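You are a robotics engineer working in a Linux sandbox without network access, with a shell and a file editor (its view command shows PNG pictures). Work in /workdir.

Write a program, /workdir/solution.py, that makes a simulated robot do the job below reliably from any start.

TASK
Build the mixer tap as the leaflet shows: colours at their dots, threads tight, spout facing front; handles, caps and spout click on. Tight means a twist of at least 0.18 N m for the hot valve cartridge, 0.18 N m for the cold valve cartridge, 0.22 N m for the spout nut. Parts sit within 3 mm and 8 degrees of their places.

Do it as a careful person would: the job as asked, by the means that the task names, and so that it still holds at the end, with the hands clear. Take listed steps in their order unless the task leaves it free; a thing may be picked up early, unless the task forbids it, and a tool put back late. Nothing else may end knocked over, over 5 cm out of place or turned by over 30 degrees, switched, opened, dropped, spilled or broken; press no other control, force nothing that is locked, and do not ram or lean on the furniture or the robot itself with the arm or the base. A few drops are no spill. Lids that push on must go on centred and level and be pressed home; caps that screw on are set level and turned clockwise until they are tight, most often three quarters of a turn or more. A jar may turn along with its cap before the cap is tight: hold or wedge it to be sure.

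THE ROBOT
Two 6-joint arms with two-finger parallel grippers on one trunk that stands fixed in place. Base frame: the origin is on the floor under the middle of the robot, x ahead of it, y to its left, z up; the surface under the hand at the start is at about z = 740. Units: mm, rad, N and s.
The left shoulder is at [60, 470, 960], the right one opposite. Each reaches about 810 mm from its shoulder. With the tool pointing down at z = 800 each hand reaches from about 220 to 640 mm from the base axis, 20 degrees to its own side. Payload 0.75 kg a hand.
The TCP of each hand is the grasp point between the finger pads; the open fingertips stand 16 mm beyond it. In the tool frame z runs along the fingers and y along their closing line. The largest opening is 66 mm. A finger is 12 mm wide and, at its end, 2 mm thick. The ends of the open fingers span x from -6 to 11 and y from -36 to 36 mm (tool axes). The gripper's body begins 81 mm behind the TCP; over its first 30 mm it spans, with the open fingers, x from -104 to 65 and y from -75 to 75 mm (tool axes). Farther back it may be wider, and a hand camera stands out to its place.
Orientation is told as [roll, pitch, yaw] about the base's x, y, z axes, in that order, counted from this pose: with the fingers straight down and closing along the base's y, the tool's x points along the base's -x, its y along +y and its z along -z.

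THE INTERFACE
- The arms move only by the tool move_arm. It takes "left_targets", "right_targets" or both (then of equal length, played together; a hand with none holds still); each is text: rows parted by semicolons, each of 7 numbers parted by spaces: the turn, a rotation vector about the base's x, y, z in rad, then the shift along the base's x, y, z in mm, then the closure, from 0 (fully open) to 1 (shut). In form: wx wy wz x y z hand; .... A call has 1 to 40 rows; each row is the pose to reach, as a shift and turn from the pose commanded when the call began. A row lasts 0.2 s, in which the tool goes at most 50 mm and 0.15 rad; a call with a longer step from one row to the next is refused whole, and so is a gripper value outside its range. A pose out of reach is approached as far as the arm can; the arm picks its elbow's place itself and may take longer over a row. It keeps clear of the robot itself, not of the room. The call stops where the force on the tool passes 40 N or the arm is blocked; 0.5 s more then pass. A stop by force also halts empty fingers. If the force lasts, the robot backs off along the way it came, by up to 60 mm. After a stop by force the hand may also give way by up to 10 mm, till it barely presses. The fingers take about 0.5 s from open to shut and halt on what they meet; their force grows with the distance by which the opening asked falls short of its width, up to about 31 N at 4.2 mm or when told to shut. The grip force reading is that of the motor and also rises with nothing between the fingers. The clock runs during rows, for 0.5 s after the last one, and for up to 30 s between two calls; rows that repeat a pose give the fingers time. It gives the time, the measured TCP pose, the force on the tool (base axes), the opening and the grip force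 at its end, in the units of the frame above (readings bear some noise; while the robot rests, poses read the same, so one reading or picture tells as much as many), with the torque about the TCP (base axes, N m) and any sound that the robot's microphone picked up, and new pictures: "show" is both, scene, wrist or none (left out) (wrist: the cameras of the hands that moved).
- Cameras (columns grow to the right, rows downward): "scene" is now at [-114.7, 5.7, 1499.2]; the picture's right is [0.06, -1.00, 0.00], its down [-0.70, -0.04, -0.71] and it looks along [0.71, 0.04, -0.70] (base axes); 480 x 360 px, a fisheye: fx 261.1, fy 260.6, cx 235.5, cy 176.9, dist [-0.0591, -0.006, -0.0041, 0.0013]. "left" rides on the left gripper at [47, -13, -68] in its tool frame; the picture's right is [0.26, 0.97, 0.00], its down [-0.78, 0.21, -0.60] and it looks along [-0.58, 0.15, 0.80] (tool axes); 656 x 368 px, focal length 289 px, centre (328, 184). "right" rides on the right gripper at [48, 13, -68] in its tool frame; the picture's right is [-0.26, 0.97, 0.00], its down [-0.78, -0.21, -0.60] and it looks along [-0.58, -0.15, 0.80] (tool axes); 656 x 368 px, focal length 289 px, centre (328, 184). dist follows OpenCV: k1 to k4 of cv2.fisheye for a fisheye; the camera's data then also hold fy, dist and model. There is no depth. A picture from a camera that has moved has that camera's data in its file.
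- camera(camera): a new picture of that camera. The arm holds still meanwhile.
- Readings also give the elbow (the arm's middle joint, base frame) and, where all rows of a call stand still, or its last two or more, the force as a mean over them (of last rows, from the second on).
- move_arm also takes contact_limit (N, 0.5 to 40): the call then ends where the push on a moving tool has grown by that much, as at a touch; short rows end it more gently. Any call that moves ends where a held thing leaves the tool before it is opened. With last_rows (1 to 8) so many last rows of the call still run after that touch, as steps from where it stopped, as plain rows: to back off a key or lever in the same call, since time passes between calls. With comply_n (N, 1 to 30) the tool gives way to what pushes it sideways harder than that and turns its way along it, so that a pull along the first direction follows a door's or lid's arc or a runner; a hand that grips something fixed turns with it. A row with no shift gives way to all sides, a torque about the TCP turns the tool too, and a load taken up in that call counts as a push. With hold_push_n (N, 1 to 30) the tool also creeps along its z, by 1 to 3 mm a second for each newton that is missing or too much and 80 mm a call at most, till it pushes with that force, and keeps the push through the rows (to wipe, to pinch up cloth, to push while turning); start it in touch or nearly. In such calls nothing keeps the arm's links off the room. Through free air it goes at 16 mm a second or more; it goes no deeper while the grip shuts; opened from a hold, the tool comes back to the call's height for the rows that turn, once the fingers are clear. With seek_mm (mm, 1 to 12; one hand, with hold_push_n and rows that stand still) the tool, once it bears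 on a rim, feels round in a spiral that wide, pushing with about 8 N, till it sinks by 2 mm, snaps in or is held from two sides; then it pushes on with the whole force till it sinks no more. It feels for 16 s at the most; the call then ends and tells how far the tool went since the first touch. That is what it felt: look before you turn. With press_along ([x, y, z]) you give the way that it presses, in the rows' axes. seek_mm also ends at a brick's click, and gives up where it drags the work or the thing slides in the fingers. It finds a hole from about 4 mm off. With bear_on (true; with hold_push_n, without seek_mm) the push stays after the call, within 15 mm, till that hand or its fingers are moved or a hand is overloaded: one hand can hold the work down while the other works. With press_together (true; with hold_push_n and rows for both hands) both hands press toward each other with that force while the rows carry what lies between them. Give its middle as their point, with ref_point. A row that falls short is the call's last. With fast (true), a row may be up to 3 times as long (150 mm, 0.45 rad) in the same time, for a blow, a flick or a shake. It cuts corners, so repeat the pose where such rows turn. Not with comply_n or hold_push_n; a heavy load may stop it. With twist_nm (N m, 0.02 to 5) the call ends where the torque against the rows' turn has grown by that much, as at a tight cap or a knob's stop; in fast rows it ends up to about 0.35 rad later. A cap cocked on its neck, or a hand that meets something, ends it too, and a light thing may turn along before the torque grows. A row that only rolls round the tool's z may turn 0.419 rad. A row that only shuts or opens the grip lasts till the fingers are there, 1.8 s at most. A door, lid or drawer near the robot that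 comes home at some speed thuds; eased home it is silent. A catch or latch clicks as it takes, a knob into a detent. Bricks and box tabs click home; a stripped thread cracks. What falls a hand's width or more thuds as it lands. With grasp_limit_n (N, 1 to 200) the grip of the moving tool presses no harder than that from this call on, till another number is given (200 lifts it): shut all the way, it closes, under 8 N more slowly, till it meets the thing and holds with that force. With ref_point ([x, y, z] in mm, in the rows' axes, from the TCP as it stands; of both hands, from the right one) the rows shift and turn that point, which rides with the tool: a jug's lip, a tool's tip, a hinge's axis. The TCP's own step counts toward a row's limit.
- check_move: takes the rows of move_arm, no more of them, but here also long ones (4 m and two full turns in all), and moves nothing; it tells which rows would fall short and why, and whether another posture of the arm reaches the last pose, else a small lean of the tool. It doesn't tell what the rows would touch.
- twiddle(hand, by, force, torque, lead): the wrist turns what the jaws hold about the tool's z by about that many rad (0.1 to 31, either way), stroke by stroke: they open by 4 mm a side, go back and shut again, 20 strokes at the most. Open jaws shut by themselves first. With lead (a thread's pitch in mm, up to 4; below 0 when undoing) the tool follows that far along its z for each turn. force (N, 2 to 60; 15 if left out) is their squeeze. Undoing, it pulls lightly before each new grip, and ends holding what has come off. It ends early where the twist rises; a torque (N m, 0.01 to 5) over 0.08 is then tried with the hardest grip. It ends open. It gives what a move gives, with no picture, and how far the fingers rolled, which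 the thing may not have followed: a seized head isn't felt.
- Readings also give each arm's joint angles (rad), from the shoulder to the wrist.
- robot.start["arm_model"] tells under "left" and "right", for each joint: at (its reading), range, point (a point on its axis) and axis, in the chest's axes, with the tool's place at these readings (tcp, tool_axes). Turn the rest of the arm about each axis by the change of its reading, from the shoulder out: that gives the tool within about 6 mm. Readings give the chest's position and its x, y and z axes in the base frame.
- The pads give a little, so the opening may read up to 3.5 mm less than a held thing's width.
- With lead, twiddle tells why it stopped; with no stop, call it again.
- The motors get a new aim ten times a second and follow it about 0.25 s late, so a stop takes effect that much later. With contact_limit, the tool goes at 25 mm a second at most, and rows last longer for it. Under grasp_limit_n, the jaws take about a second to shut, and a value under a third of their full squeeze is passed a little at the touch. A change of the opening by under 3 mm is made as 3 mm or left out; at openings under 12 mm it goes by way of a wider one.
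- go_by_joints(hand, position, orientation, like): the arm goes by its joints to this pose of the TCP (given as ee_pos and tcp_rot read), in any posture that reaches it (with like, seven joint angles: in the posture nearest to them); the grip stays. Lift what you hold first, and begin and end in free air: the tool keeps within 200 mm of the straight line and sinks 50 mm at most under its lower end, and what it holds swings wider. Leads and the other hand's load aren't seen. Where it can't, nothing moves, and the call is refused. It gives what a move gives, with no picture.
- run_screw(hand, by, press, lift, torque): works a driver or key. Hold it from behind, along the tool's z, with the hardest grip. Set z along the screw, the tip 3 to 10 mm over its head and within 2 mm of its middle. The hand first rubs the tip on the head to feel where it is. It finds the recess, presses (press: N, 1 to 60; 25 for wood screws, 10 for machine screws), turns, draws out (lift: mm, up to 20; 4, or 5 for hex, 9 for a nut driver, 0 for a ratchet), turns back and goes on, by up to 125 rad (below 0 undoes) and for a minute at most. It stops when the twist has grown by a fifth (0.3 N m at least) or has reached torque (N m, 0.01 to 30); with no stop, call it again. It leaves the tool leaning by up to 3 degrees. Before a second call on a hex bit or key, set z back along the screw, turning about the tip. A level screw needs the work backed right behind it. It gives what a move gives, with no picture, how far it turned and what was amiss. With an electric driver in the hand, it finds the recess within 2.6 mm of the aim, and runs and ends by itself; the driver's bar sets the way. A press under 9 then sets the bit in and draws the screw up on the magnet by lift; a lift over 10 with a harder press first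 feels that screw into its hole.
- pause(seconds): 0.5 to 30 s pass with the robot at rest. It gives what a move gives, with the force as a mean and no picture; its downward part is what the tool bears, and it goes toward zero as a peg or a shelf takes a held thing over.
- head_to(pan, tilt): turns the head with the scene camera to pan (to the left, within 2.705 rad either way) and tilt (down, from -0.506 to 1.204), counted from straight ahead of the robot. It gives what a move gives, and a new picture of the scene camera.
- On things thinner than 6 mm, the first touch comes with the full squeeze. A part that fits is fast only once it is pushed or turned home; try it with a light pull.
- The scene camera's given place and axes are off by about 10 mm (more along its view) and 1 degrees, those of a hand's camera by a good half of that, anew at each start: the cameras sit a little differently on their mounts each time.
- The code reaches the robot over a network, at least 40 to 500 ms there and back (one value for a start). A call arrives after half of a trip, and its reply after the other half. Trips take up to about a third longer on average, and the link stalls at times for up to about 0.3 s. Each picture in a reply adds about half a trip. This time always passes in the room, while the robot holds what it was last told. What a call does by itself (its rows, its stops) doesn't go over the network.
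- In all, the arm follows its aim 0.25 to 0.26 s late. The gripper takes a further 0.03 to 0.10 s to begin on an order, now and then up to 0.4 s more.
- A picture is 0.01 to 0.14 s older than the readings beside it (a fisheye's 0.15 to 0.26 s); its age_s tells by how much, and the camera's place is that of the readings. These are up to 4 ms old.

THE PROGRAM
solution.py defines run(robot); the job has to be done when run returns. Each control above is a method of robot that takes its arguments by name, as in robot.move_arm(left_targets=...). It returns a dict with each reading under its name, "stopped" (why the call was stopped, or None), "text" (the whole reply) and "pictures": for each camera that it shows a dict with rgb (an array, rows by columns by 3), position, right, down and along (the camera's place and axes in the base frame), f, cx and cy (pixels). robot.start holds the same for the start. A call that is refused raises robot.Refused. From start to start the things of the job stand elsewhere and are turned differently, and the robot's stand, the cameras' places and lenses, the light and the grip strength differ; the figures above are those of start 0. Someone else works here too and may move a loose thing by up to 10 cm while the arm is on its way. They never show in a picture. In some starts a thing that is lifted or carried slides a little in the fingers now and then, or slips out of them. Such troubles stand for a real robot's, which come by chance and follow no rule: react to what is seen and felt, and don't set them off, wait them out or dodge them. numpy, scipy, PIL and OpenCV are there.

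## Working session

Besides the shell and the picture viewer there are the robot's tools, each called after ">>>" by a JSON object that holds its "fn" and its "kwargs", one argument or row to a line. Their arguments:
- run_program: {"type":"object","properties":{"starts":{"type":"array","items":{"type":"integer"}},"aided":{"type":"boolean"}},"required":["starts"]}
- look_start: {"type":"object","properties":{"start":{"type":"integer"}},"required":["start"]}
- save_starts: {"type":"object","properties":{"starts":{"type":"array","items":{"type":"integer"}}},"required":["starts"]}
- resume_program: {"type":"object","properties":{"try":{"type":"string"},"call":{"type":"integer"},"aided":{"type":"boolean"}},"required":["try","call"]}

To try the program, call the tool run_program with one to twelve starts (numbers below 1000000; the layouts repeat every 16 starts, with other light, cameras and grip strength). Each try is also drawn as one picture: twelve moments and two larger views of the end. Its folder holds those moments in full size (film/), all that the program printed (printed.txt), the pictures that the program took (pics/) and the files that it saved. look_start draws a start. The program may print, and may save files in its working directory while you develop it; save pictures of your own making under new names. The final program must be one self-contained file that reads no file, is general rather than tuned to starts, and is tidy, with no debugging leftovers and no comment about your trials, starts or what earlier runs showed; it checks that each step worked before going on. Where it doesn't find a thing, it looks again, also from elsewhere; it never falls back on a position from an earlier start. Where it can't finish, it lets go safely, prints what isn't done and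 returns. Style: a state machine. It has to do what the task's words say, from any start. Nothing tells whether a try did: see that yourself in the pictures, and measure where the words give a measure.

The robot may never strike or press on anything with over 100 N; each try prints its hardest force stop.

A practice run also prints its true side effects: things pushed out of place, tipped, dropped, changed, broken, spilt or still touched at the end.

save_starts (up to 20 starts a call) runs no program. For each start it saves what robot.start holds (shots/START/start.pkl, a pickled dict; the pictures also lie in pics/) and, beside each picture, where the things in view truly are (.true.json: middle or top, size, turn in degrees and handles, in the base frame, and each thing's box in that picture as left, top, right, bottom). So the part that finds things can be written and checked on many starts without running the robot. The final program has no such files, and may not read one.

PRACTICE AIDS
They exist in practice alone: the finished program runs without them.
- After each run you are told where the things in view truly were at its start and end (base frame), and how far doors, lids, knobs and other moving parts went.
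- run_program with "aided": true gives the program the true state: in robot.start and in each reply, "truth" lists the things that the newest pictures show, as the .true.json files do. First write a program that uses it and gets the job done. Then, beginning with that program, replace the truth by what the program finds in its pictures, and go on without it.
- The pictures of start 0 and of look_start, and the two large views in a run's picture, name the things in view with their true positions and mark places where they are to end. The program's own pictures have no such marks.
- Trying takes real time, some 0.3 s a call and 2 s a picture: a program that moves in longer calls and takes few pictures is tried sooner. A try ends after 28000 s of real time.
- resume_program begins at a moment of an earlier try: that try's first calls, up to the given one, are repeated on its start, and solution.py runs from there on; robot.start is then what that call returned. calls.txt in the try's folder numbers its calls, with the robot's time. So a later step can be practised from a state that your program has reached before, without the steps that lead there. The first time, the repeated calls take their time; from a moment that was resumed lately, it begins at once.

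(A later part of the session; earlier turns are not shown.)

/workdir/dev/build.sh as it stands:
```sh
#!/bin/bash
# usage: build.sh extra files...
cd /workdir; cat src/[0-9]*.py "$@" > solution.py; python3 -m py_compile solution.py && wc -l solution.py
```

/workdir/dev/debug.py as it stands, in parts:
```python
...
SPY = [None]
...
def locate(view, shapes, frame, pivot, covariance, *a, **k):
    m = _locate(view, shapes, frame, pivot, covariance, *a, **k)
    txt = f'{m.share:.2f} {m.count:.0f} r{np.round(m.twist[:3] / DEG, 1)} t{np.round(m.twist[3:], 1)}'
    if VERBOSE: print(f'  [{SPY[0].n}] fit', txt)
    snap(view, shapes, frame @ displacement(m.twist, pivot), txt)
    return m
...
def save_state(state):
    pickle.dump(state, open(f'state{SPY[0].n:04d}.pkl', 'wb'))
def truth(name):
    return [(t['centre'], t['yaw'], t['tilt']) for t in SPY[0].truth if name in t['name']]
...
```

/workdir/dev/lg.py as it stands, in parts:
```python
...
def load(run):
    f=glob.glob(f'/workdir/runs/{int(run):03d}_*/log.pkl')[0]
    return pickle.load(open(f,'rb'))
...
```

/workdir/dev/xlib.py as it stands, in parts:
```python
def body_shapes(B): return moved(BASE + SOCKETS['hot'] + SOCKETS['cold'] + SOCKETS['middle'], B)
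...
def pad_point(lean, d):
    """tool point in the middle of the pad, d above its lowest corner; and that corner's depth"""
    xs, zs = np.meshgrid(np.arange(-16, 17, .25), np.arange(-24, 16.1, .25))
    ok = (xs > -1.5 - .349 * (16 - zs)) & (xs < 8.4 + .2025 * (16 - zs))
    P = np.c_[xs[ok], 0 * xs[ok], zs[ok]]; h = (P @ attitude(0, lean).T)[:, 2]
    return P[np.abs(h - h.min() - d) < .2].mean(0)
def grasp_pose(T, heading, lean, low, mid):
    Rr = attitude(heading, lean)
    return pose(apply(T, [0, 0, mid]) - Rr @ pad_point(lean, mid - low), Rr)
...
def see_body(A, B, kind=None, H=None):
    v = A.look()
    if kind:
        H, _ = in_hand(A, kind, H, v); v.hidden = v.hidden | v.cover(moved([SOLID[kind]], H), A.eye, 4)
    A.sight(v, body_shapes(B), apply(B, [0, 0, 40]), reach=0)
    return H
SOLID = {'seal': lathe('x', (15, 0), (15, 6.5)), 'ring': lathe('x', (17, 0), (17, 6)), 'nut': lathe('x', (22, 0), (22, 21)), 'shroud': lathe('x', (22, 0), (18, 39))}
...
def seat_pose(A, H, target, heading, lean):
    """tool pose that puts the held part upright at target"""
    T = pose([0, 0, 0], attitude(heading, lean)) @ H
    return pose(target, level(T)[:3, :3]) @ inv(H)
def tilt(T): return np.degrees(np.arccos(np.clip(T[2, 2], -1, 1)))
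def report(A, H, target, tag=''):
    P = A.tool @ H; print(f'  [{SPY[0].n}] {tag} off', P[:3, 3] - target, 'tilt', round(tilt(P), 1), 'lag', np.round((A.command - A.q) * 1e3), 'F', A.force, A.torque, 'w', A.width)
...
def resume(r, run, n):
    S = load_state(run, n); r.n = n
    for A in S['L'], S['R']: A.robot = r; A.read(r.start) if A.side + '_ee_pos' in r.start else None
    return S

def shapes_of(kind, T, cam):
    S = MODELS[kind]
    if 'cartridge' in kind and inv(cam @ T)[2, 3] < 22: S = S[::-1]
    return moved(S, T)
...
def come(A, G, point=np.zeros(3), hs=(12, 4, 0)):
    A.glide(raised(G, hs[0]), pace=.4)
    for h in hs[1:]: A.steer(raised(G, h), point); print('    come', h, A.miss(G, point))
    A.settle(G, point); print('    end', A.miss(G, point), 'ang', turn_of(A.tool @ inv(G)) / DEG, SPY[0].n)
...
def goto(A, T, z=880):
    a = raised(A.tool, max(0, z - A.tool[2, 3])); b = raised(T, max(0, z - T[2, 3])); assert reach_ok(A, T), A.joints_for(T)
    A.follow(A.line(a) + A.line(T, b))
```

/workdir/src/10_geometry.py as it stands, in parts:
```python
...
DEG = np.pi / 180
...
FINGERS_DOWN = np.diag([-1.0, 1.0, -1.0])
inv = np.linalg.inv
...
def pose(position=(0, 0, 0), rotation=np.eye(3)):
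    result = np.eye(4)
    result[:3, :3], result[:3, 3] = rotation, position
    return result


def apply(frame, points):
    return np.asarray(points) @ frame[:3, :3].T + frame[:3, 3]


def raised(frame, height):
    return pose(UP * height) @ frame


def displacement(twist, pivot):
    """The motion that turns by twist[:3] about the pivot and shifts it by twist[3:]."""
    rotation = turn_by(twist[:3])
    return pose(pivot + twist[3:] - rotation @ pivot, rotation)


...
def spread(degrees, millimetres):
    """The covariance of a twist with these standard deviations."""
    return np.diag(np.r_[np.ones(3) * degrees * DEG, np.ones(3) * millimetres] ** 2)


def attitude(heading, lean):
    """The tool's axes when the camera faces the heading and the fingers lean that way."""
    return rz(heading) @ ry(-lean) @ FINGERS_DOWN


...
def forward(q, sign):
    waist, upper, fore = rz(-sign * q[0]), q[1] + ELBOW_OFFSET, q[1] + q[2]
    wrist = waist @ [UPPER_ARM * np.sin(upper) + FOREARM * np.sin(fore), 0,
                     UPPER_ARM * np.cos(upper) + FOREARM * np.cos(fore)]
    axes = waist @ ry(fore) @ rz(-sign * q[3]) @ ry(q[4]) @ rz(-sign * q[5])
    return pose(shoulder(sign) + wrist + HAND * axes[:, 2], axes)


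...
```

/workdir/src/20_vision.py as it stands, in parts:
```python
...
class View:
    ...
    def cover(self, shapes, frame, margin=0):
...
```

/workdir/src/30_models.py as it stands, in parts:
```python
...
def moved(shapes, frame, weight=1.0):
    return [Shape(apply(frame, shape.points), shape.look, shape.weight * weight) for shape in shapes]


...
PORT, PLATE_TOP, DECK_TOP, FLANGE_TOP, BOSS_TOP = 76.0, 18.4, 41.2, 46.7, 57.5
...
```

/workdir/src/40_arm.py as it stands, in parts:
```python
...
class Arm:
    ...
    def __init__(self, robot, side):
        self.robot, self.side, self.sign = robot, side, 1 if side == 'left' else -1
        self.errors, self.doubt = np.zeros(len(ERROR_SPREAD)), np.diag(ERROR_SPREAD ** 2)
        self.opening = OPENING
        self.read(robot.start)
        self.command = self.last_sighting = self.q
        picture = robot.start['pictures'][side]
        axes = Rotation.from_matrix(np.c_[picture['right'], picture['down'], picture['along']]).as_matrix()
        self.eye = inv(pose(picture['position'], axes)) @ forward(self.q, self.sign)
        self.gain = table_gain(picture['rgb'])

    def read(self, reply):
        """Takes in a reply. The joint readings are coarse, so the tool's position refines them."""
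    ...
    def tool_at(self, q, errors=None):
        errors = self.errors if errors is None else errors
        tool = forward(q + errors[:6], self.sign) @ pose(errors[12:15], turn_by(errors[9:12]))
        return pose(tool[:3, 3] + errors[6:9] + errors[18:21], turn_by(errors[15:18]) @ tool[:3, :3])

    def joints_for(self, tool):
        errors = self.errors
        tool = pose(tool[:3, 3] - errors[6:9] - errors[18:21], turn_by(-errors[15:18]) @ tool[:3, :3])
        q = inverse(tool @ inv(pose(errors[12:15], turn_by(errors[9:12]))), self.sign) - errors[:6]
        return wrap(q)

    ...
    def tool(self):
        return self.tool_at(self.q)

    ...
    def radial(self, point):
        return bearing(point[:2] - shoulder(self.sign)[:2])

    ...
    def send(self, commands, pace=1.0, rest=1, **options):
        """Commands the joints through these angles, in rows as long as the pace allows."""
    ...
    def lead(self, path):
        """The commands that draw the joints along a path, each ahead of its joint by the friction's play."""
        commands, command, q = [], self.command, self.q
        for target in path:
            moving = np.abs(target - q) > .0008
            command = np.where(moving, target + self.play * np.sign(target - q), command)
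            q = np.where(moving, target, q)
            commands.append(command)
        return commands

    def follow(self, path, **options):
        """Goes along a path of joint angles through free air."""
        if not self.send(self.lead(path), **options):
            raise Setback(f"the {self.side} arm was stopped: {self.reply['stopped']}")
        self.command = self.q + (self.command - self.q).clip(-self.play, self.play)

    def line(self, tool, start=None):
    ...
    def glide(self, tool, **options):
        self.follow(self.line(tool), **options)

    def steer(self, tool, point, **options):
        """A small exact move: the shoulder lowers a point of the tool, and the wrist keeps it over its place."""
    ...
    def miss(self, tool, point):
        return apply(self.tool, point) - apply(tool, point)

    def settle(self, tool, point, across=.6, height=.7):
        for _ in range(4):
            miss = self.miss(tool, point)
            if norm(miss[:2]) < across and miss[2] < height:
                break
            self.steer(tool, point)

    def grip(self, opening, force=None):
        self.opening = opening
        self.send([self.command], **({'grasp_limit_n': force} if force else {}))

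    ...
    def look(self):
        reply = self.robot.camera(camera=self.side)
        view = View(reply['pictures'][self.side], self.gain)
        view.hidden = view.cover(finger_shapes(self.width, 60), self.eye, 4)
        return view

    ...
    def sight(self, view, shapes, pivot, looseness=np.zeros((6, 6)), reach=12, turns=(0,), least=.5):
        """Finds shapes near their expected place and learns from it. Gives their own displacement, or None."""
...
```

```bash
cd /workdir; cat dev/t13.py; python3 dev/sh.py 12 -c 3 -s .5; python3 - <<'EOF'
import pickle,numpy as np
np.set_printoptions(precision=2,suppress=True,linewidth=200)
for e in pickle.load(open('/workdir/runs/012_start4/log.pkl','rb')):
    d=e['d']
    if e['name']=='move_arm':
        rows=e['kw']['left_targets'].split(';')
        print(e['n'],len(rows),np.array(rows[-1].split(),float)*[1e3,1e3,1e3,1,1,1,1],d['left_ee_pos'],d['left_joint angles'],d['left_wrist_force'])
EOF
```

```text
import sys,pickle,glob,numpy as np
exec(open('/workdir/src/10_geometry.py').read())
np.set_printoptions(precision=1,suppress=True,linewidth=200)
L=pickle.load(open(glob.glob(f'/workdir/runs/{int(sys.argv[1]):03d}_*/log.pkl')[0],'rb'))
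side='left';sg=1
def T(d): r,p,y=d[side+'_tcp_rot'];return pose(d[side+'_ee_pos'],rz(y)@ry(p)@rx(r)@FINGERS_DOWN)
C=None;q0=None;c0=None
for e in L:
    if e['name']!='move_arm' or side+'_targets' not in e['kw']: continue
    row=np.array(e['kw'][side+'_targets'].split(';')[-1].split(),float)
    if C is None: C=pose([291.3,202.5,1119.8],FINGERS_DOWN)
    C=displacement(row[:6],C[:3,3])@C
    q=inverse(T(e['d']),sg);c=inverse(C,sg)
    if q0 is not None and int(sys.argv[2])<=e['n']<=int(sys.argv[3]): print(e['n'],'dc',(c-c0)*1e3,'dq',(q-q0)*1e3,'lag',(c-q)*1e3,e['d'][side+'_wrist_force'])
    q0,c0=q,c
3 (368, 1968, 3)
95 11 [147.43 153.75 -92.33 -98.    30.33 -20.33   0.  ] [398.6, 98.8, 849.2] [0.815, 0.562, 0.0, 1.475, 0.051, 0.986, 0.066] [1.2, -1.0, 3.2]
97 16 [-442.79 -272.71 -452.1    14.77   -8.49  -39.5     0.33] [412.5, 90.6, 809.1] [0.684, 0.552, 0.0, 1.815, 1.018, 0.435, -1.382] [-1.9, 0.8, 0.5]
99 3 [  9.34 -19.15  -3.06   2.08  -2.28 -25.39   0.33] [411.4, 92.0, 779.3] [0.688, 0.62, 0.0, 1.815, 1.119, 0.396, -1.504] [-3.8, 3.5, 3.3]
100 3 [-12.35 -12.47   2.66   1.95  -1.62  -5.6    0.33] [413.6, 90.0, 773.6] [0.688, 0.639, 0.0, 1.813, 1.194, 0.379, -1.581] [-2.5, 3.4, 3.3]
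101 2 [ 1.95  0.4   1.47 -0.13  0.55 -4.01  0.33] [413.8, 89.4, 771.9] [0.689, 0.644, 0.0, 1.813, 1.213, 0.377, -1.6] [-4.7, 5.6, 6.8]
102 2 [ 5.26  2.69 -2.02 -0.77  0.88 -2.29  0.33] [414.1, 88.4, 771.6] [0.689, 0.646, 0.0, 1.813, 1.232, 0.377, -1.616] [-5.9, 7.2, 9.4]
103 2 [ 1.97  1.75  0.15 -0.31  0.36 -0.91  0.33] [412.6, 88.9, 769.1] [0.693, 0.649, 0.0, 1.812, 1.218, 0.374, -1.604] [-2.7, 3.3, 4.9]
104 2 [ 5.69 -3.46  6.27  1.27  1.11 -0.53  0.33] [412.3, 89.1, 768.1] [0.695, 0.649, 0.0, 1.81, 1.189, 0.368, -1.585] [-4.9, 4.6, 5.2]
105 2 [ 8.06 -0.59  5.39  0.69  1.48 -0.87  0.33] [412.2, 89.8, 767.1] [0.698, 0.651, 0.0, 1.81, 1.166, 0.363, -1.552] [-5.5, 2.0, 5.7]
106 2 [-0.  0. -0.  0.  0. -0.  1.] [413.5, 90.3, 767.0] [0.696, 0.651, 0.0, 1.808, 1.162, 0.36, -1.543] [-3.3, 1.9, 4.2]
107 7 [-30.43 -20.89   1.07   4.63  -5.82  79.42   1.  ] [413.7, 90.0, 822.7] [0.695, 0.52, 0.0, 1.805, 0.887, 0.435, -1.237] [-0.3, 0.9, -4.6]
```

View /workdir/pics/m.png

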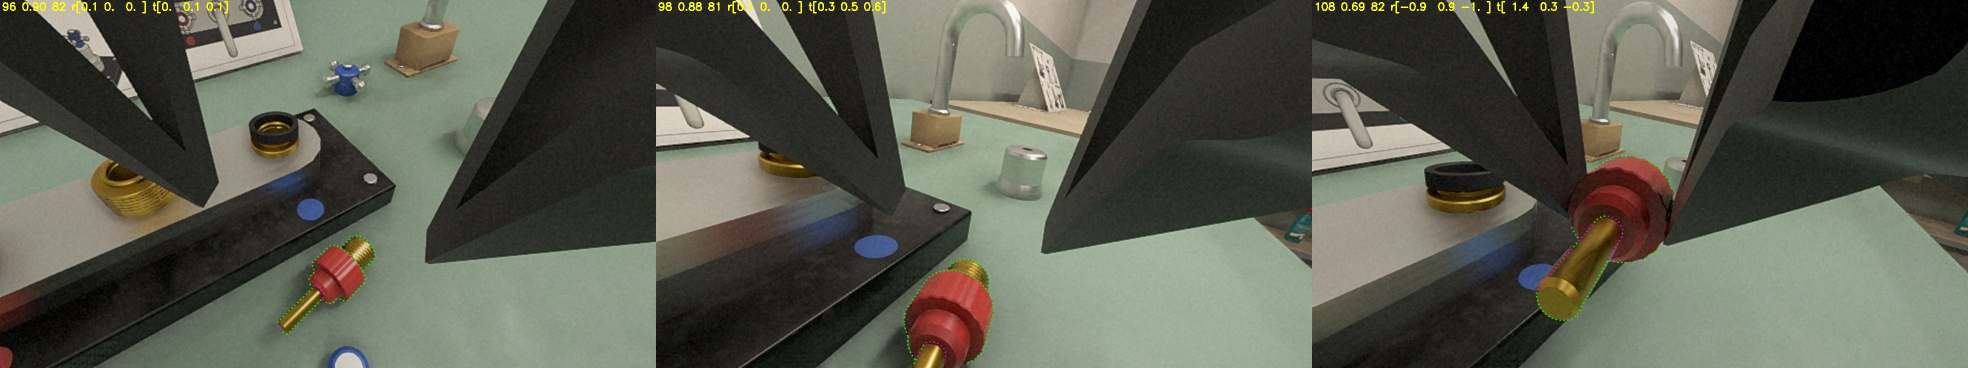

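```bash
cd /workdir; cat >> dev/xlib.py <<'EOF'
def side_grasp(C, heading, lean, at=22, low=6):
    Rr = attitude(heading, lean); c = apply(C, [0, 0, at]); return pose(c - Rr @ pad_point(lean, low), Rr)
def see_up(A, kind, T, B=None, loose=(3, 3, .1, 1, 1, 4)):
    v = A.look()
    if B is not None:
        h = v.hidden; v.hidden = h | v.cover(moved([SOLID[kind]], T), A.camera, 5); A.sight(v, body_shapes(B), apply(B, [0, 0, 40]), reach=0); v.hidden = h
    c = T[:3, 3]; m = locate(v, shapes_of(kind, T, A.camera), A.camera, c, spread(loose[:3], loose[3:]), 10)
    T = displacement(m.twist, c) @ T; print('   ', kind, 'at', T[:3, 3] - (0 if B is None else B[:3, 3]), 'tilt', round(tilt(T), 1), round(m.share, 2)); return T
def state(A, tag=''):
    print(f'  [{SPY[0].n}] {tag} tcp', A.tool[:3, 3], 'lag', np.round((A.command - A.q) * 1e3), 'F', A.force, 'T', A.torque, 'w', A.width, A.reply[A.side + '_gripper_force'])
def text(A): print('   TEXT', [l for l in A.reply['text'].split('\n') if not l.startswith(('left_', 'right_', 'chest', 'head', 'truth', 'clock'))])
EOF
cat > dev/e4.py <<'EOF'
def main(r):
    S = resume(r, 12, 108); L, R, B, H = S['L'], S['R'], S['B'], S['H']
    kind = 'red cartridge'; tg = apply(B, [0, PORT, 49.5]); hd = 95 * DEG; lean = -55 * DEG
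    L.glide(raised(L.tool, 90))
    P = raised(seat_pose(L, H, tg, hd, lean), 80)
    L.follow([L.joints_for(pose([420, 200, 900], attitude(L.radial([420, 200]) - 50 * DEG, 0)))]); state(L); print(L.q, L.joints_for(P))
    L.follow([L.joints_for(P)]); L.glide(raised(P, -55)); H = see_body(L, B, kind, H)
    P = seat_pose(L, H, tg, hd, lean); come(L, raised(P, 4), H[:3, 3], (10, 3, 0)); H = see_body(L, B, kind, H)
    P = seat_pose(L, H, tg, hd, lean); L.settle(raised(P, 2), H[:3, 3]); report(L, H, tg, 'hover'); S['H'] = H; save_state(S)
    for z in (-1, -4, -7, -9):
        L.steer(raised(P, z), H[:3, 3]); report(L, H, tg, f'z{z}')
        if L.miss(raised(P, z), H[:3, 3])[2] > 2.5: break
    H = see_body(L, B, kind, H); report(L, H, tg, 'seen'); save_state(S)
    L.grip(44); state(L); C = see_up(L, kind, L.tool @ H)
    L.glide(L.tool @ pose([0, 0, -45]), pace=.4); C = see_up(L, kind, C, B); print(truth('hot valve')); L.glide(raised(L.tool, 60))
    goto(L, raised(grasp_pose(C, L.radial(tg), 0, 17, 22), 50)); C = see_up(L, kind, C, B); print(truth('hot valve'), truth('seal')); S['C'] = C; save_state(S)
EOF
dev/build.sh dev/debug.py dev/xlib.py dev/e4.py
```

```text
794 solution.py
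```

>>> {"fn": "resume_program", "kwargs": {
  "try": "012_start4",
  "call": 108,
  "aided": true
}}

```text
start 4: the program ran to its end; ended at 157 s after 23 calls; force stops 0; side effects: none; picture: runs/013_start4/film.png
truly, at the start (base frame, mm): valve seal middle [309.0, 134.0, 743.0], turned 67.0 degrees; chrome shroud middle [427.0, 458.0, 759.0], turned 64.0 degrees; valve seal middle [604.0, 140.0, 743.0], turned -167.0 degrees; chrome shroud middle [441.0, -91.0, 759.0], turned 30.0 degrees; nylon gland ring middle [432.0, 334.0, 743.0], turned -37.0 degrees; spout nut middle [353.0, 205.0, 750.0], turned -152.0 degrees; swan neck spout middle [539.0, -160.0, 835.0], turned -90.0 degrees; hot valve cartridge middle [406.0, 89.0, 753.0], turned 13.0 degrees; cold valve cartridge middle [610.0, 436.0, 753.0], turned 131.0 degrees; hot cross handle middle [316.0, 438.0, 755.0], turned 5.0 degrees; cold cross handle middle [574.0, -44.0, 755.0], turned 0.0 degrees; hot index cap middle [373.0, 299.0, 746.0], turned -135.0 degrees; cold index cap middle [369.0, 101.0, 746.0], turned 8.0 degrees
truly, at the end (base frame, mm): valve seal middle [490.0, 226.0, 790.0], turned 92.0 degrees; chrome shroud middle [427.0, 458.0, 759.0], turned 64.0 degrees; valve seal middle [492.0, 73.0, 792.0], turned -177.0 degrees; chrome shroud middle [441.0, -91.0, 759.0], turned 30.0 degrees; spout nut middle [353.0, 205.0, 750.0], turned -152.0 degrees; swan neck spout middle [539.0, -160.0, 835.0], turned -90.0 degrees; hot valve cartridge middle [490.0, 226.0, 814.0], turned 108.0 degrees; cold valve cartridge middle [610.0, 436.0, 753.0], turned 131.0 degrees; hot cross handle middle [316.0, 438.0, 755.0], turned 5.0 degrees; cold cross handle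 middle [574.0, -44.0, 755.0], turned 0.0 degrees; leaflet middle [759.0, 165.0, 873.0], turned -88.0 degrees
  [110]  tcp [421.87 195.27 907.56] lag [ 1. 18.  6. -2. -2.  0.] F [-4.9  3.7 -1.6] T [-0.09 -0.08  0.  ] w 25.4 25.4
[ 0.63  0.38  1.55  0.07  1.18 -0.81] [0.16 0.45 1.81 1.24 0.99 1.15]
  [113] fit 0.61 73 r[-0.4  0.4 -0.3] t[ 0.3  0.1 -0.9]
  [113] fit 0.91 239 r[ 0.  -0.  -0.2] t[-1.1 -0.1 -0.5]
    come 3 [-0.43  0.81  3.3 ]
    come 0 [-0.82  0.45 -0.71]
    end [-0.49  0.27 -3.73] ang [-0.5  -0.25  0.35] 120
  [121] fit 0.62 73 r[ 0.4 -0.2  0.6] t[-0.4  0.   0.6]
  [121] fit 0.87 210 r[ 0. -0.  0.] t[ 0.   0.1 -0. ]
  [121] hover off [-0.19 -0.01 -0.42] tilt 1.0 lag [ 1.  3. -6. -1.  4.  1.] F [-3.3  0.6  1. ] [ 0.11 -0.05  0.12] w 25.4
  [122] z-1 off [ 0.56 -0.26 -0.27] tilt 1.0 lag [ 1.  5. -6. -1. -2.  6.] F [-0.9  0.4  1.2] [-0.05  0.04 -0.13] w 25.4
  [123] z-4 off [ 0.89 -0.5  -0.73] tilt 1.3 lag [ 1. 11. -7. -1. -5.  6.] F [-5.8  4.   6.8] [ 0.04  0.05 -0.09] w 25.4
  [124] fit 0.60 71 r[ 0.1  0.  -0. ] t[-0. -0.  0.]
  [124] fit 0.84 205 r[-0.  0.  0.] t[-0.  -0.2  0. ]
  [124] seen off [ 0.95 -0.39 -0.77] tilt 1.4 lag [ 1. 11. -7. -1. -5.  6.] F [-5.8  4.   6.8] [ 0.04  0.05 -0.09] w 25.4
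  [125]  tcp [489.9  235.73 810.45] lag [ 1.  6. -6. -1.  0. -0.] F [-2.1  1.6  2.2] T [-0.09  0.03 -0.09] w 44.4 0.0
  [126] fit 0.66 88 r[-3.6  2.3 -0. ] t[-1.2 -0.9 -1.7]
    red cartridge at [490.15 225.37 784.63] tilt 4.2 0.66
  [128] fit 0.84 250 r[-0.  0. -0.] t[-0.2 -0.1 -0.1]
  [128] fit 0.62 70 r[ 1.5 -1.5  0. ] t[ 0.1  0.4 -0.7]
    red cartridge at [ 0.24 75.73 43.89] tilt 2.4 0.62
[([490.0, 226.0, 814.0], 108.0, 0)]
  [131] fit 0.96 340 r[-0.   0.2  0. ] t[-0.5  0.1 -0.5]
  [131] fit 0.80 61 r[2.5 0.1 0. ] t[-0.8  0.3  0.5]
    red cartridge at [-0.56 76.07 44.37] tilt 0.1 0.8
[([490.0, 226.0, 814.0], 108.0, 0)] [([490.0, 226.0, 790.0], 92.0, 0), ([492.0, 73.0, 792.0], -177.0, 8)]
real 24 cpu 1 calls 131
```

```bash
cd /workdir; python3 dev/sh.py 13 -c 3 -s .5
```

```text
11 (1472, 1968, 3)
```

View /workdir/pics/m.png

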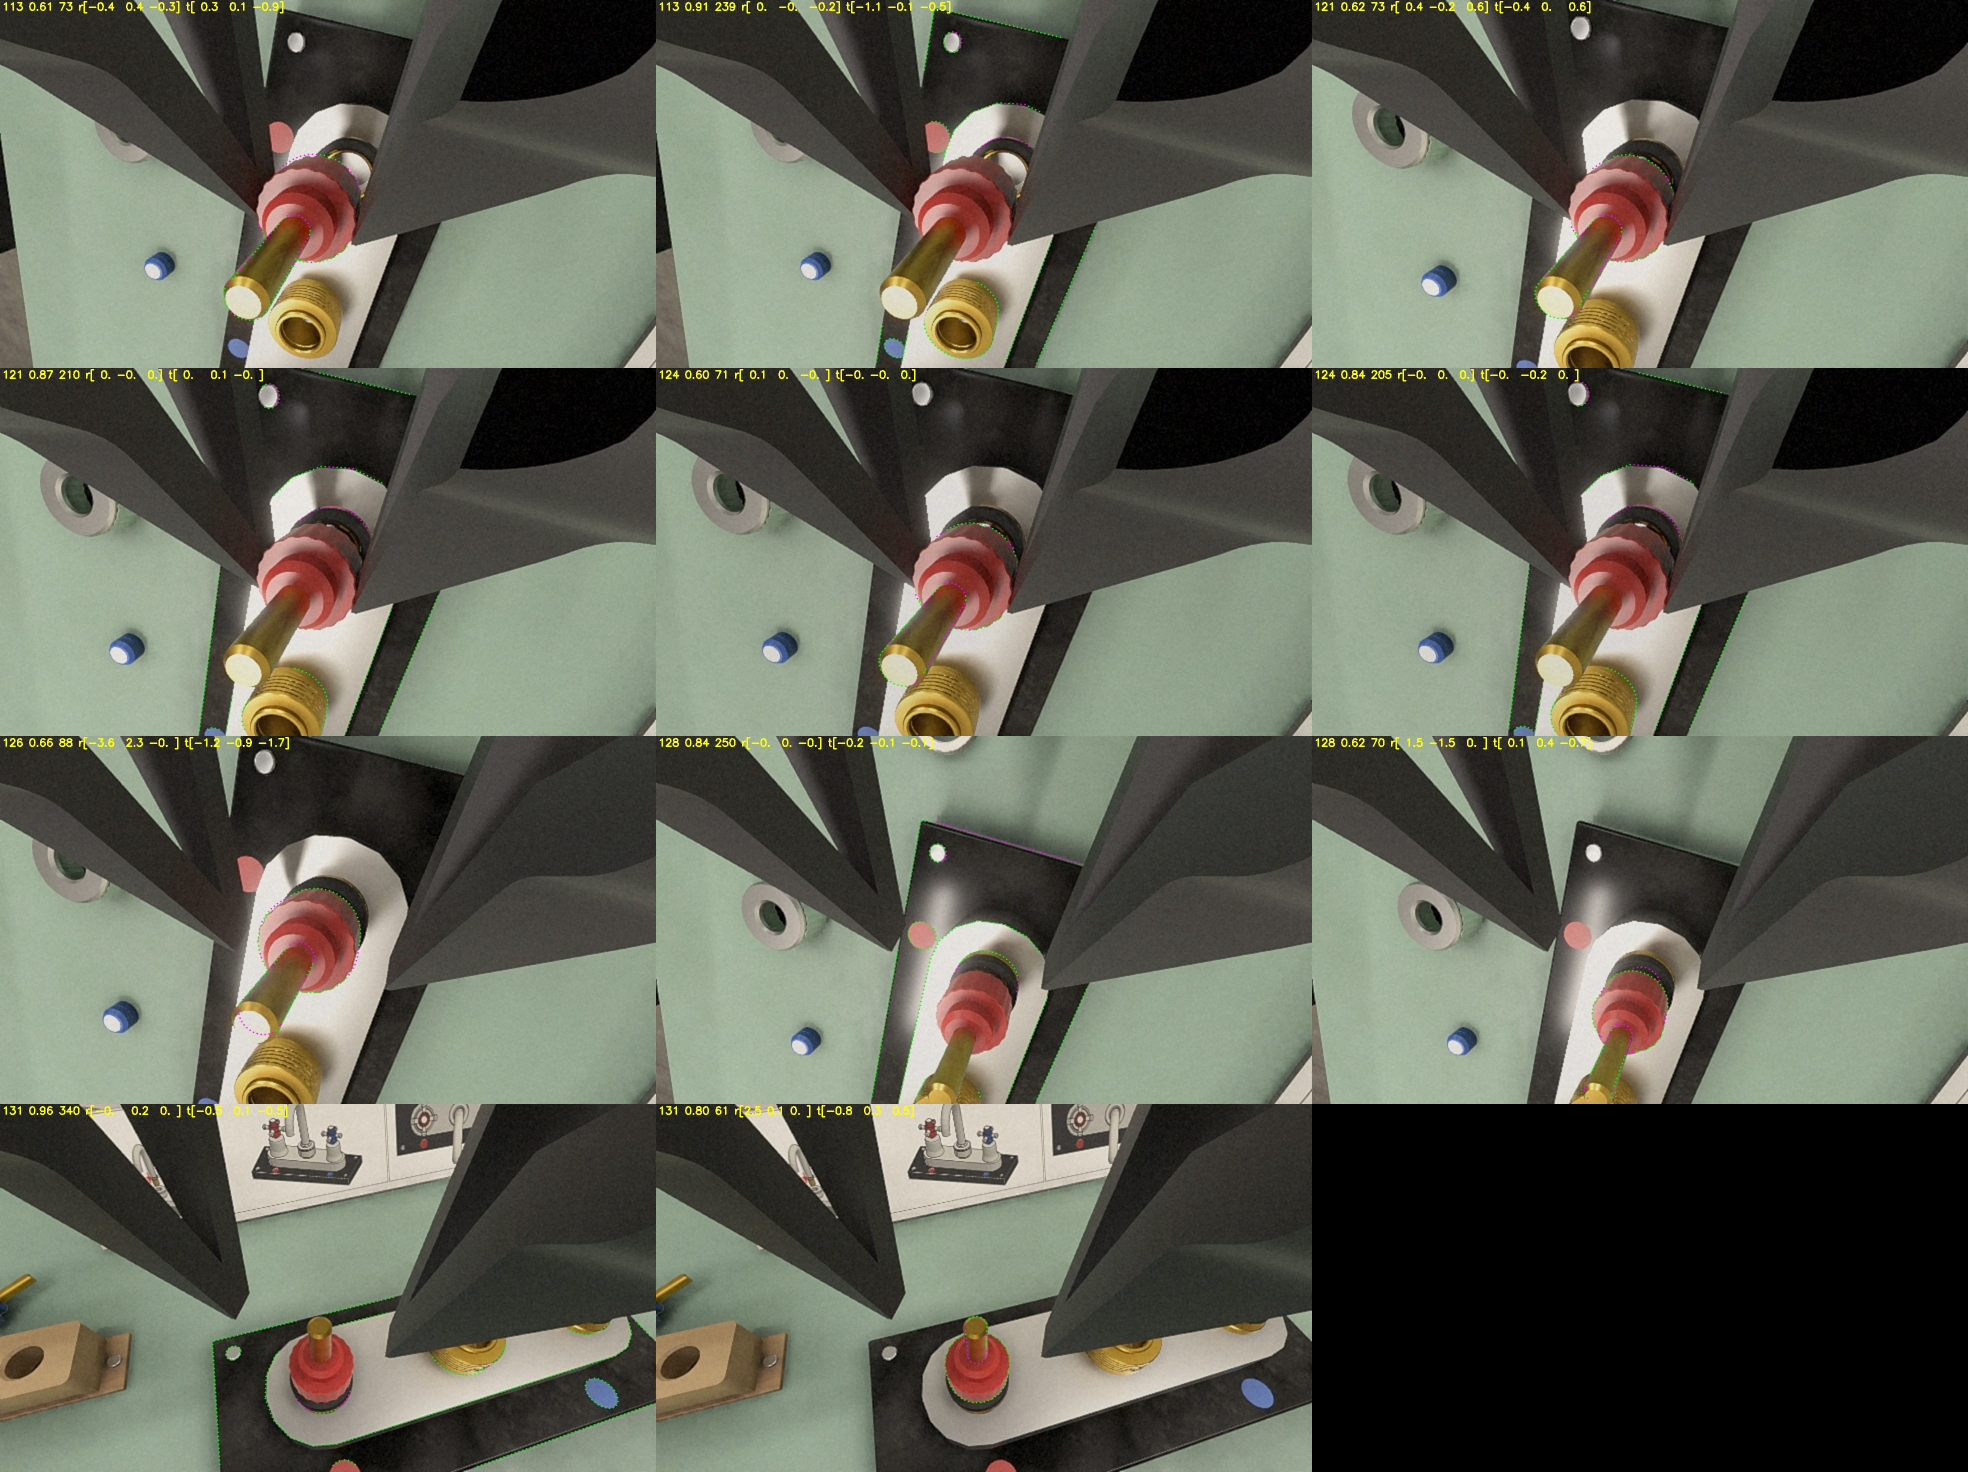

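```bash
cd /workdir; cat > dev/e4.py <<'EOF'
def main(r):
    S = resume(r, 13, 131); L, R, B = S['L'], S['R'], S['B']
    kind = 'red cartridge'; C = pose(apply(B, [0, PORT, 43.3])); h = L.radial(C[:3, 3]) + 2.4
    G = grasp_pose(C, h, 0, 17, 22); L.opening = 40; print(L.joints_for(G))
    L.glide(raised(grasp_pose(C, h - 2.4, 0, 17, 22), 60))
    L.follow([L.joints_for(raised(G, 60))]); see_up(L, kind, C, B); come(L, G, pad_point(0, 5), (15, 4, 0)); state(L); save_state(S)
    L.grip(0, 20); state(L, 'gripped'); c = C[:3, 3]; T0 = forward(L.command, 1); cc = apply(T0 @ inv(L.tool), c)
    for k in range(1, 13):
        T = displacement(np.r_[L.tool_at(L.command)[:3, 2] * .4, 0, 0, -.2], apply(L.tool_at(L.command), pad_point(0, 5))) @ L.tool_at(L.command)
        L.send([L.joints_for(T)], twist_nm=.3); state(L, f'turn {k*.4:.1f} q7 {L.q[5]:.3f}')
        if L.reply['stopped']: text(L); break
    L.look(); print(truth('hot valve'), truth('seal')); save_state(S)
EOF
dev/build.sh dev/debug.py dev/xlib.py dev/e4.py
```

```text
790 solution.py
```

>>> {"fn": "resume_program", "kwargs": {
  "try": "013_start4",
  "call": 131,
  "aided": true
}}

```text
start 4: the program ran to its end; ended at 186 s after 20 calls; force stops 0; side effects: hk valve hot is still touched; picture: runs/014_start4/film.png
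truly, at the start (base frame, mm): valve seal middle [309.0, 134.0, 743.0], turned 67.0 degrees; chrome shroud middle [427.0, 458.0, 759.0], turned 64.0 degrees; valve seal middle [604.0, 140.0, 743.0], turned -167.0 degrees; chrome shroud middle [441.0, -91.0, 759.0], turned 30.0 degrees; nylon gland ring middle [432.0, 334.0, 743.0], turned -37.0 degrees; spout nut middle [353.0, 205.0, 750.0], turned -152.0 degrees; swan neck spout middle [539.0, -160.0, 835.0], turned -90.0 degrees; hot valve cartridge middle [406.0, 89.0, 753.0], turned 13.0 degrees; cold valve cartridge middle [610.0, 436.0, 753.0], turned 131.0 degrees; hot cross handle middle [316.0, 438.0, 755.0], turned 5.0 degrees; cold cross handle middle [574.0, -44.0, 755.0], turned 0.0 degrees; hot index cap middle [373.0, 299.0, 746.0], turned -135.0 degrees; cold index cap middle [369.0, 101.0, 746.0], turned 8.0 degrees
truly, at the end (base frame, mm): valve seal middle [490.0, 226.0, 790.0], turned 92.0 degrees; chrome shroud middle [427.0, 458.0, 759.0], turned 64.0 degrees; valve seal middle [492.0, 73.0, 792.0], turned -177.0 degrees; chrome shroud middle [441.0, -91.0, 759.0], turned 30.0 degrees; nylon gland ring middle [432.0, 334.0, 743.0], turned -37.0 degrees; spout nut middle [353.0, 205.0, 750.0], turned -152.0 degrees; swan neck spout middle [539.0, -160.0, 835.0], turned -90.0 degrees; hot valve cartridge middle [490.0, 226.0, 813.0], turned -166.0 degrees; cold valve cartridge middle [610.0, 436.0, 753.0], turned 131.0 degrees; hot cross handle middle [316.0, 438.0, 755.0], turned 5.0 degrees; cold cross handle middle [574.0, -44.0, 755.0], turned 0.0 degrees; cold index cap middle [369.0, 101.0, 746.0], turned 8.0 degrees; leaflet middle [759.0, 165.0, 873.0], turned -88.0 degrees
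[0.5  0.64 1.45 0.04 1.04 2.48]
  [134] fit 0.96 212 r[-0.1  0.1 -0.1] t[ 0.  -0.5 -0. ]
  [134] fit 0.82 64 r[-0.3 -0.1 -0. ] t[ 0.3 -0.2  0.3]
    red cartridge at [ 0.34 75.77 43.64] tilt 0.3 0.82
    come 4 [0.88 0.66 3.68]
    come 0 [ 0.41 -0.09 -1.62]
    end [ 0.41 -0.09 -1.62] ang [-0.08  0.14  0.33] 137
  [137]  tcp [489.46 228.89 814.67] lag [ 2. 17. -2.  1.  1. -5.] F [-0.7  0.1  1.4] T [ 0.08  0.1  -0.03] w 40.3 0.0
  [138] gripped tcp [489.18 229.04 813.35] lag [ 2. 15. -3.  0.  3.  4.] F [1.  0.2 5.1] T [0.03 0.16 0.  ] w 25.9 17.7
  [139] turn 0.4 q7 2.063 tcp [490.42 229.29 813.44] lag [  6.  15.  -3. -10.   2.  11.] F [-5.3  3.2  2.1] T [ 0.04 -0.4  -0.03] w 25.9 16.9
  [140] turn 0.8 q7 1.655 tcp [491.67 228.67 813.15] lag [ 10.   9.   8. -22. -12.  17.] F [-6.3  4.4  2.4] T [-0.1  -0.44  0.03] w 25.9 16.9
  [141] turn 1.2 q7 1.258 tcp [492.77 228.   812.86] lag [ 11.   2.  21. -23. -30.  12.] F [-8.   4.1  2. ] T [-0.2  -0.31  0.02] w 25.9 17.2
  [142] turn 1.6 q7 0.848 tcp [493.43 226.74 812.81] lag [ 11.  -4.  33. -26. -44.  22.] F [-6.9  3.7  3.5] T [ 0.03 -0.25  0.05] w 25.9 17.8
  [143] turn 2.0 q7 0.464 tcp [493.2  225.58 812.67] lag [ 10.  -8.  39. -22. -54.   7.] F [-3.6  1.4  1.5] T [ 0.17 -0.15  0.05] w 25.9 17.5
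  [144] turn 2.4 q7 0.070 tcp [492.98 224.38 812.49] lag [  7. -11.  46. -13. -62.   4.] F [-2.7  0.9  0. ] T [ 0.14 -0.26  0.06] w 25.9 17.4
  [145] turn 2.8 q7 -0.314 tcp [492.   223.35 812.57] lag [  2. -12.  48.  -1. -66. -10.] F [-5.3  2.1  1.2] T [ 0.06 -0.4   0.12] w 25.9 16.9
  [146] turn 3.2 q7 -0.707 tcp [491.02 222.99 812.35] lag [ -0. -13.  51.   7. -69. -14.] F [-4.4  2.   3.1] T [ 0.   -0.36  0.12] w 25.9 17.4
  [147] turn 3.6 q7 -1.091 tcp [489.67 222.51 811.97] lag [ -6. -17.  57.  20. -76. -27.] F [-0.1 -1.2  7.5] T [0.01 0.12 0.06] w 25.9 17.8
  [148] turn 4.0 q7 -1.485 tcp [488.94 223.23 811.79] lag [ -8. -16.  55.  27. -73. -30.] F [ 1.1  0.3 10.9] T [0.1  0.1  0.08] w 25.9 17.4
  [149] turn 4.4 q7 -1.881 tcp [487.97 223.94 811.75] lag [ -9.  -9.  43.  29. -58. -33.] F [-1.2 -1.  11.6] T [-0.03  0.08  0.05] w 25.9 17.7
  [150] turn 4.8 q7 -2.286 tcp [487.35 225.16 811.64] lag [ -8.  -2.  30.  29. -42. -28.] F [ 0.1  0.1 11.6] T [0.15 0.18 0.07] w 25.9 18.1
[([490.0, 226.0, 813.0], -166.0, 0)] [([490.0, 226.0, 790.0], 92.0, 0), ([492.0, 73.0, 792.0], -177.0, 8)]
real 19 cpu 1 calls 151
```

```bash
cd /workdir; cat > dev/calls.py <<'EOF'
import pickle,numpy as np,sys,glob
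np.set_printoptions(precision=3,suppress=True,linewidth=220)
a,b=int(sys.argv[2]),int(sys.argv[3])
for e in pickle.load(open(glob.glob(f'/workdir/runs/{int(sys.argv[1]):03d}_*/log.pkl')[0],'rb')):
    d=e['d']
    if not a<=e['n']<=b: continue
    if e['name']=='move_arm':
        s='left' if 'left_targets' in e['kw'] else 'right'
        rows=e['kw'][s+'_targets'].split(';')
        print(e['n'],s[0],len(rows),np.array(rows[-1].split(),float),d[s+'_ee_pos'],d[s+'_tcp_rot'],d[s+'_joint angles'],d[s+'_wrist_force'],d['clock'])
        if len(sys.argv)>4: print(d['text'][:1500])
    else: print(e['n'],e['name'],e['kw'])
EOF
python3 dev/calls.py 14 137 150; python3 dev/calls.py 14 150 150 t | cut -c1-300
```

```text
137 l 2 [-0.011  0.001 -0.001  0.063 -2.32  -3.622  0.394] [488.5, 228.2, 817.3] [0.017, 0.036, 2.006] [0.499, 0.641, 0.0, 1.447, 0.044, 1.035, 2.482] [-0.7, 0.1, 1.4] 167.3
138 l 2 [ 0. -0. -0. -0. -0.  0.  1.] [488.2, 228.4, 815.9] [0.019, 0.037, 1.998] [0.499, 0.642, 0.0, 1.447, 0.045, 1.033, 2.473] [1.0, 0.2, 5.1] 168.7
139 l 4 [-0.007 -0.015 -0.4    1.276  0.259 -0.206  1.   ] [489.5, 228.7, 816.2] [0.007, 0.051, 1.598] [0.492, 0.646, 0.0, 1.443, 0.056, 1.035, 2.063] [-5.3, 3.2, 2.1] 170.2
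140 l 4 [-0.007 -0.015 -0.4    1.269 -0.255 -0.208  1.   ] [491.0, 228.1, 815.8] [-0.003, 0.061, 1.204] [0.487, 0.654, 0.0, 1.426, 0.07, 1.051, 1.655] [-6.3, 4.4, 2.4] 171.6
141 l 4 [-0.007 -0.015 -0.4    1.063 -0.729 -0.21   1.   ] [492.1, 227.4, 815.6] [-0.017, 0.061, 0.808] [0.485, 0.667, 0.0, 1.405, 0.073, 1.072, 1.258] [-8.0, 4.1, 2.0] 173.0
142 l 4 [-0.007 -0.015 -0.4    0.689 -1.087 -0.209  1.   ] [492.9, 226.1, 815.5] [-0.035, 0.059, 0.398] [0.485, 0.677, 0.0, 1.386, 0.077, 1.091, 0.848] [-6.9, 3.7, 3.5] 174.5
143 l 4 [-0.008 -0.015 -0.4    0.206 -1.273 -0.208  1.   ] [492.8, 224.9, 815.3] [-0.051, 0.049, 0.011] [0.489, 0.684, 0.0, 1.374, 0.075, 1.105, 0.464] [-3.6, 1.4, 1.5] 175.9
144 l 4 [-0.008 -0.015 -0.4   -0.309 -1.258 -0.205  1.   ] [492.5, 223.6, 815.0] [-0.058, 0.031, -0.395] [0.494, 0.689, 0.0, 1.363, 0.066, 1.115, 0.07] [-2.7, 0.9, 0.0] 177.3
145 l 4 [-0.008 -0.015 -0.4   -0.775 -1.044 -0.201  1.   ] [491.5, 222.4, 815.0] [-0.056, 0.014, -0.789] [0.501, 0.691, 0.0, 1.36, 0.054, 1.121, -0.314] [-5.3, 2.1, 1.2] 178.9
146 l 4 [-0.008 -0.015 -0.4   -1.118 -0.665 -0.197  1.   ] [490.4, 221.9, 814.8] [-0.052, 0.0, -1.192] [0.506, 0.693, 0.0, 1.36, 0.044, 1.124, -0.707] [-4.4, 2.0, 3.1] 180.3
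147 l 4 [-0.008 -0.015 -0.4   -1.285 -0.181 -0.194  1.   ] [488.9, 221.4, 814.2] [-0.047, -0.005, -1.59] [0.515, 0.693, 0.0, 1.358, 0.03, 1.129, -1.091] [-0.1, -1.2, 7.5] 181.8
148 l 4 [-0.008 -0.015 -0.4   -1.249  0.332 -0.192  1.   ] [488.0, 222.0, 814.0] [-0.039, -0.017, -1.993] [0.517, 0.689, 0.0, 1.367, 0.021, 1.122, -1.485] [1.1, 0.3, 10.9] 183.2
149 l 4 [-0.008 -0.015 -0.4   -1.015  0.793 -0.191  1.   ] [486.9, 222.7, 814.0] [-0.021, -0.024, -2.391] [0.518, 0.679, 0.0, 1.386, 0.017, 1.103, -1.881] [-1.2, -1.0, 11.6] 184.7
150 l 4 [-0.008 -0.015 -0.4   -0.621  1.129 -0.191  1.   ] [486.3, 224.0, 813.9] [-0.003, -0.021, -2.794] [0.518, 0.668, 0.0, 1.407, 0.016, 1.082, -2.286] [0.1, 0.1, 11.6] 186.1
150 l 4 [-0.008 -0.015 -0.4   -0.621  1.129 -0.191  1.   ] [486.3, 224.0, 813.9] [-0.003, -0.021, -2.794] [0.518, 0.668, 0.0, 1.407, 0.016, 1.082, -2.286] [0.1, 0.1, 11.6] 186.1
clock: 186.1
left_ee_pos: [486.3, 224.0, 813.9]
left_tcp_rot: [-0.003, -0.021, -2.794]
left_wrist_force: [0.1, 0.1, 11.6]
left_torque: [0.15, 0.18, 0.07]
left_width: 25.9
left_gripper_force: 18.1
left_joint angles: [0.518, 0.668, 0.0, 1.407, 0.016, 1.082, -2.286]
left_elbow: [262.1, 355.1, 1159.1]
right_ee_pos: [248.0, -431.6, 962.0]
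right_tcp_rot: [0.024, -0.017, -0.007]
right_wrist_force: [-0.2, -0.6, -0.6]
right_torque: [-0.01, -0.01, 0.0]
right_width: 66.0
right_gripper_force: 0.0
right_joint angles: [0.18, -0.527, 0.0, 2.393, 0.023, 1.255, 0.178]
right_elbow: [-37.8, -488.1, 1249.0]
left joints allow a turn about the tool's z of: [0.698, -5.236]
chest position: [-0.2, 0.0, 959.9]
chest axes: [[1.0, 0.0, 0.0003], [0.0, 1.0, 0.0], [-0.0003, 0.0, 1.0]]
head pan, tilt: [0.323, 1.072]
```

```bash
cd /workdir; python3 - <<'EOF'
s=open('src/40_arm.py').read()
s=s.replace("""        self.command = self.last_sighting = self.q
""","""        self.command = self.last_sighting = self.q
        self.sag = np.zeros(6)
""")
s=s.replace("target + self.play * np.sign(target - q), command)","target + self.sag + self.play * np.sign(target - q), command)")
s=s.replace("""        self.command = self.q + (self.command - self.q).clip(-self.play, self.play)
""","""        lag = self.command - self.q
        self.sag = self.sag.clip(lag - self.play, lag + self.play)

    def anchor(self, q):
        \"\"\"Goes to these joint angles by an absolute order, from which all later ones count.\"\"\"
        tool = forward(q, self.sign)
        angles = Rotation.from_matrix(tool[:3, :3] @ FINGERS_DOWN).as_euler('xyz')
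        self.read(self.robot.go_by_joints(hand=self.side, position=list(tool[:3, 3]), orientation=list(angles),
                                          like=list(np.insert(q, 2, 0))))
        self.command = q
""")
open('src/40_arm.py','w').write(s)
EOF
cat > dev/e4.py <<'EOF'
def turn(A, c, angle, drop, **kw):
    n = int(abs(angle) / .12) + 1; T0 = A.tool; path = [A.joints_for(displacement(np.array([0, 0, angle, 0, 0, -drop]) * k / n, c) @ T0) for k in range(1, n + 1)]
    return A.send(A.lead(path), **kw)
def main(r):
    S = resume(r, 14, 151); L, R, B = S['L'], S['R'], S['B']; L.sag = R.sag = np.zeros(6)
    kind = 'red cartridge'; C = pose(apply(B, [0, PORT, 42])); h = L.radial(C[:3, 3]) + 2.6
    L.grip(40); L.glide(raised(L.tool, 60)); G = grasp_pose(C, h, 0, 17, 22)
    L.anchor(L.joints_for(raised(G, 80))); state(L, 'anchored'); L.glide(raised(G, 40)); state(L); see_up(L, kind, C, B); come(L, G, pad_point(0, 5), (15, 4, 0)); state(L); save_state(S)
    L.grip(0, 20); state(L, 'gripped'); c = C[:3, 3]; q0 = L.q[5]
    for k in range(1, 14):
        ok = turn(L, c, -.4, .13, twist_nm=.3, rest=3); state(L, f'turn {q0 - L.q[5]:.3f}')
        if not ok: text(L); break
    L.look(); print(truth('hot valve'), truth('seal')); save_state(S)
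EOF
dev/build.sh dev/debug.py dev/xlib.py dev/e4.py
```

```text
801 solution.py
```

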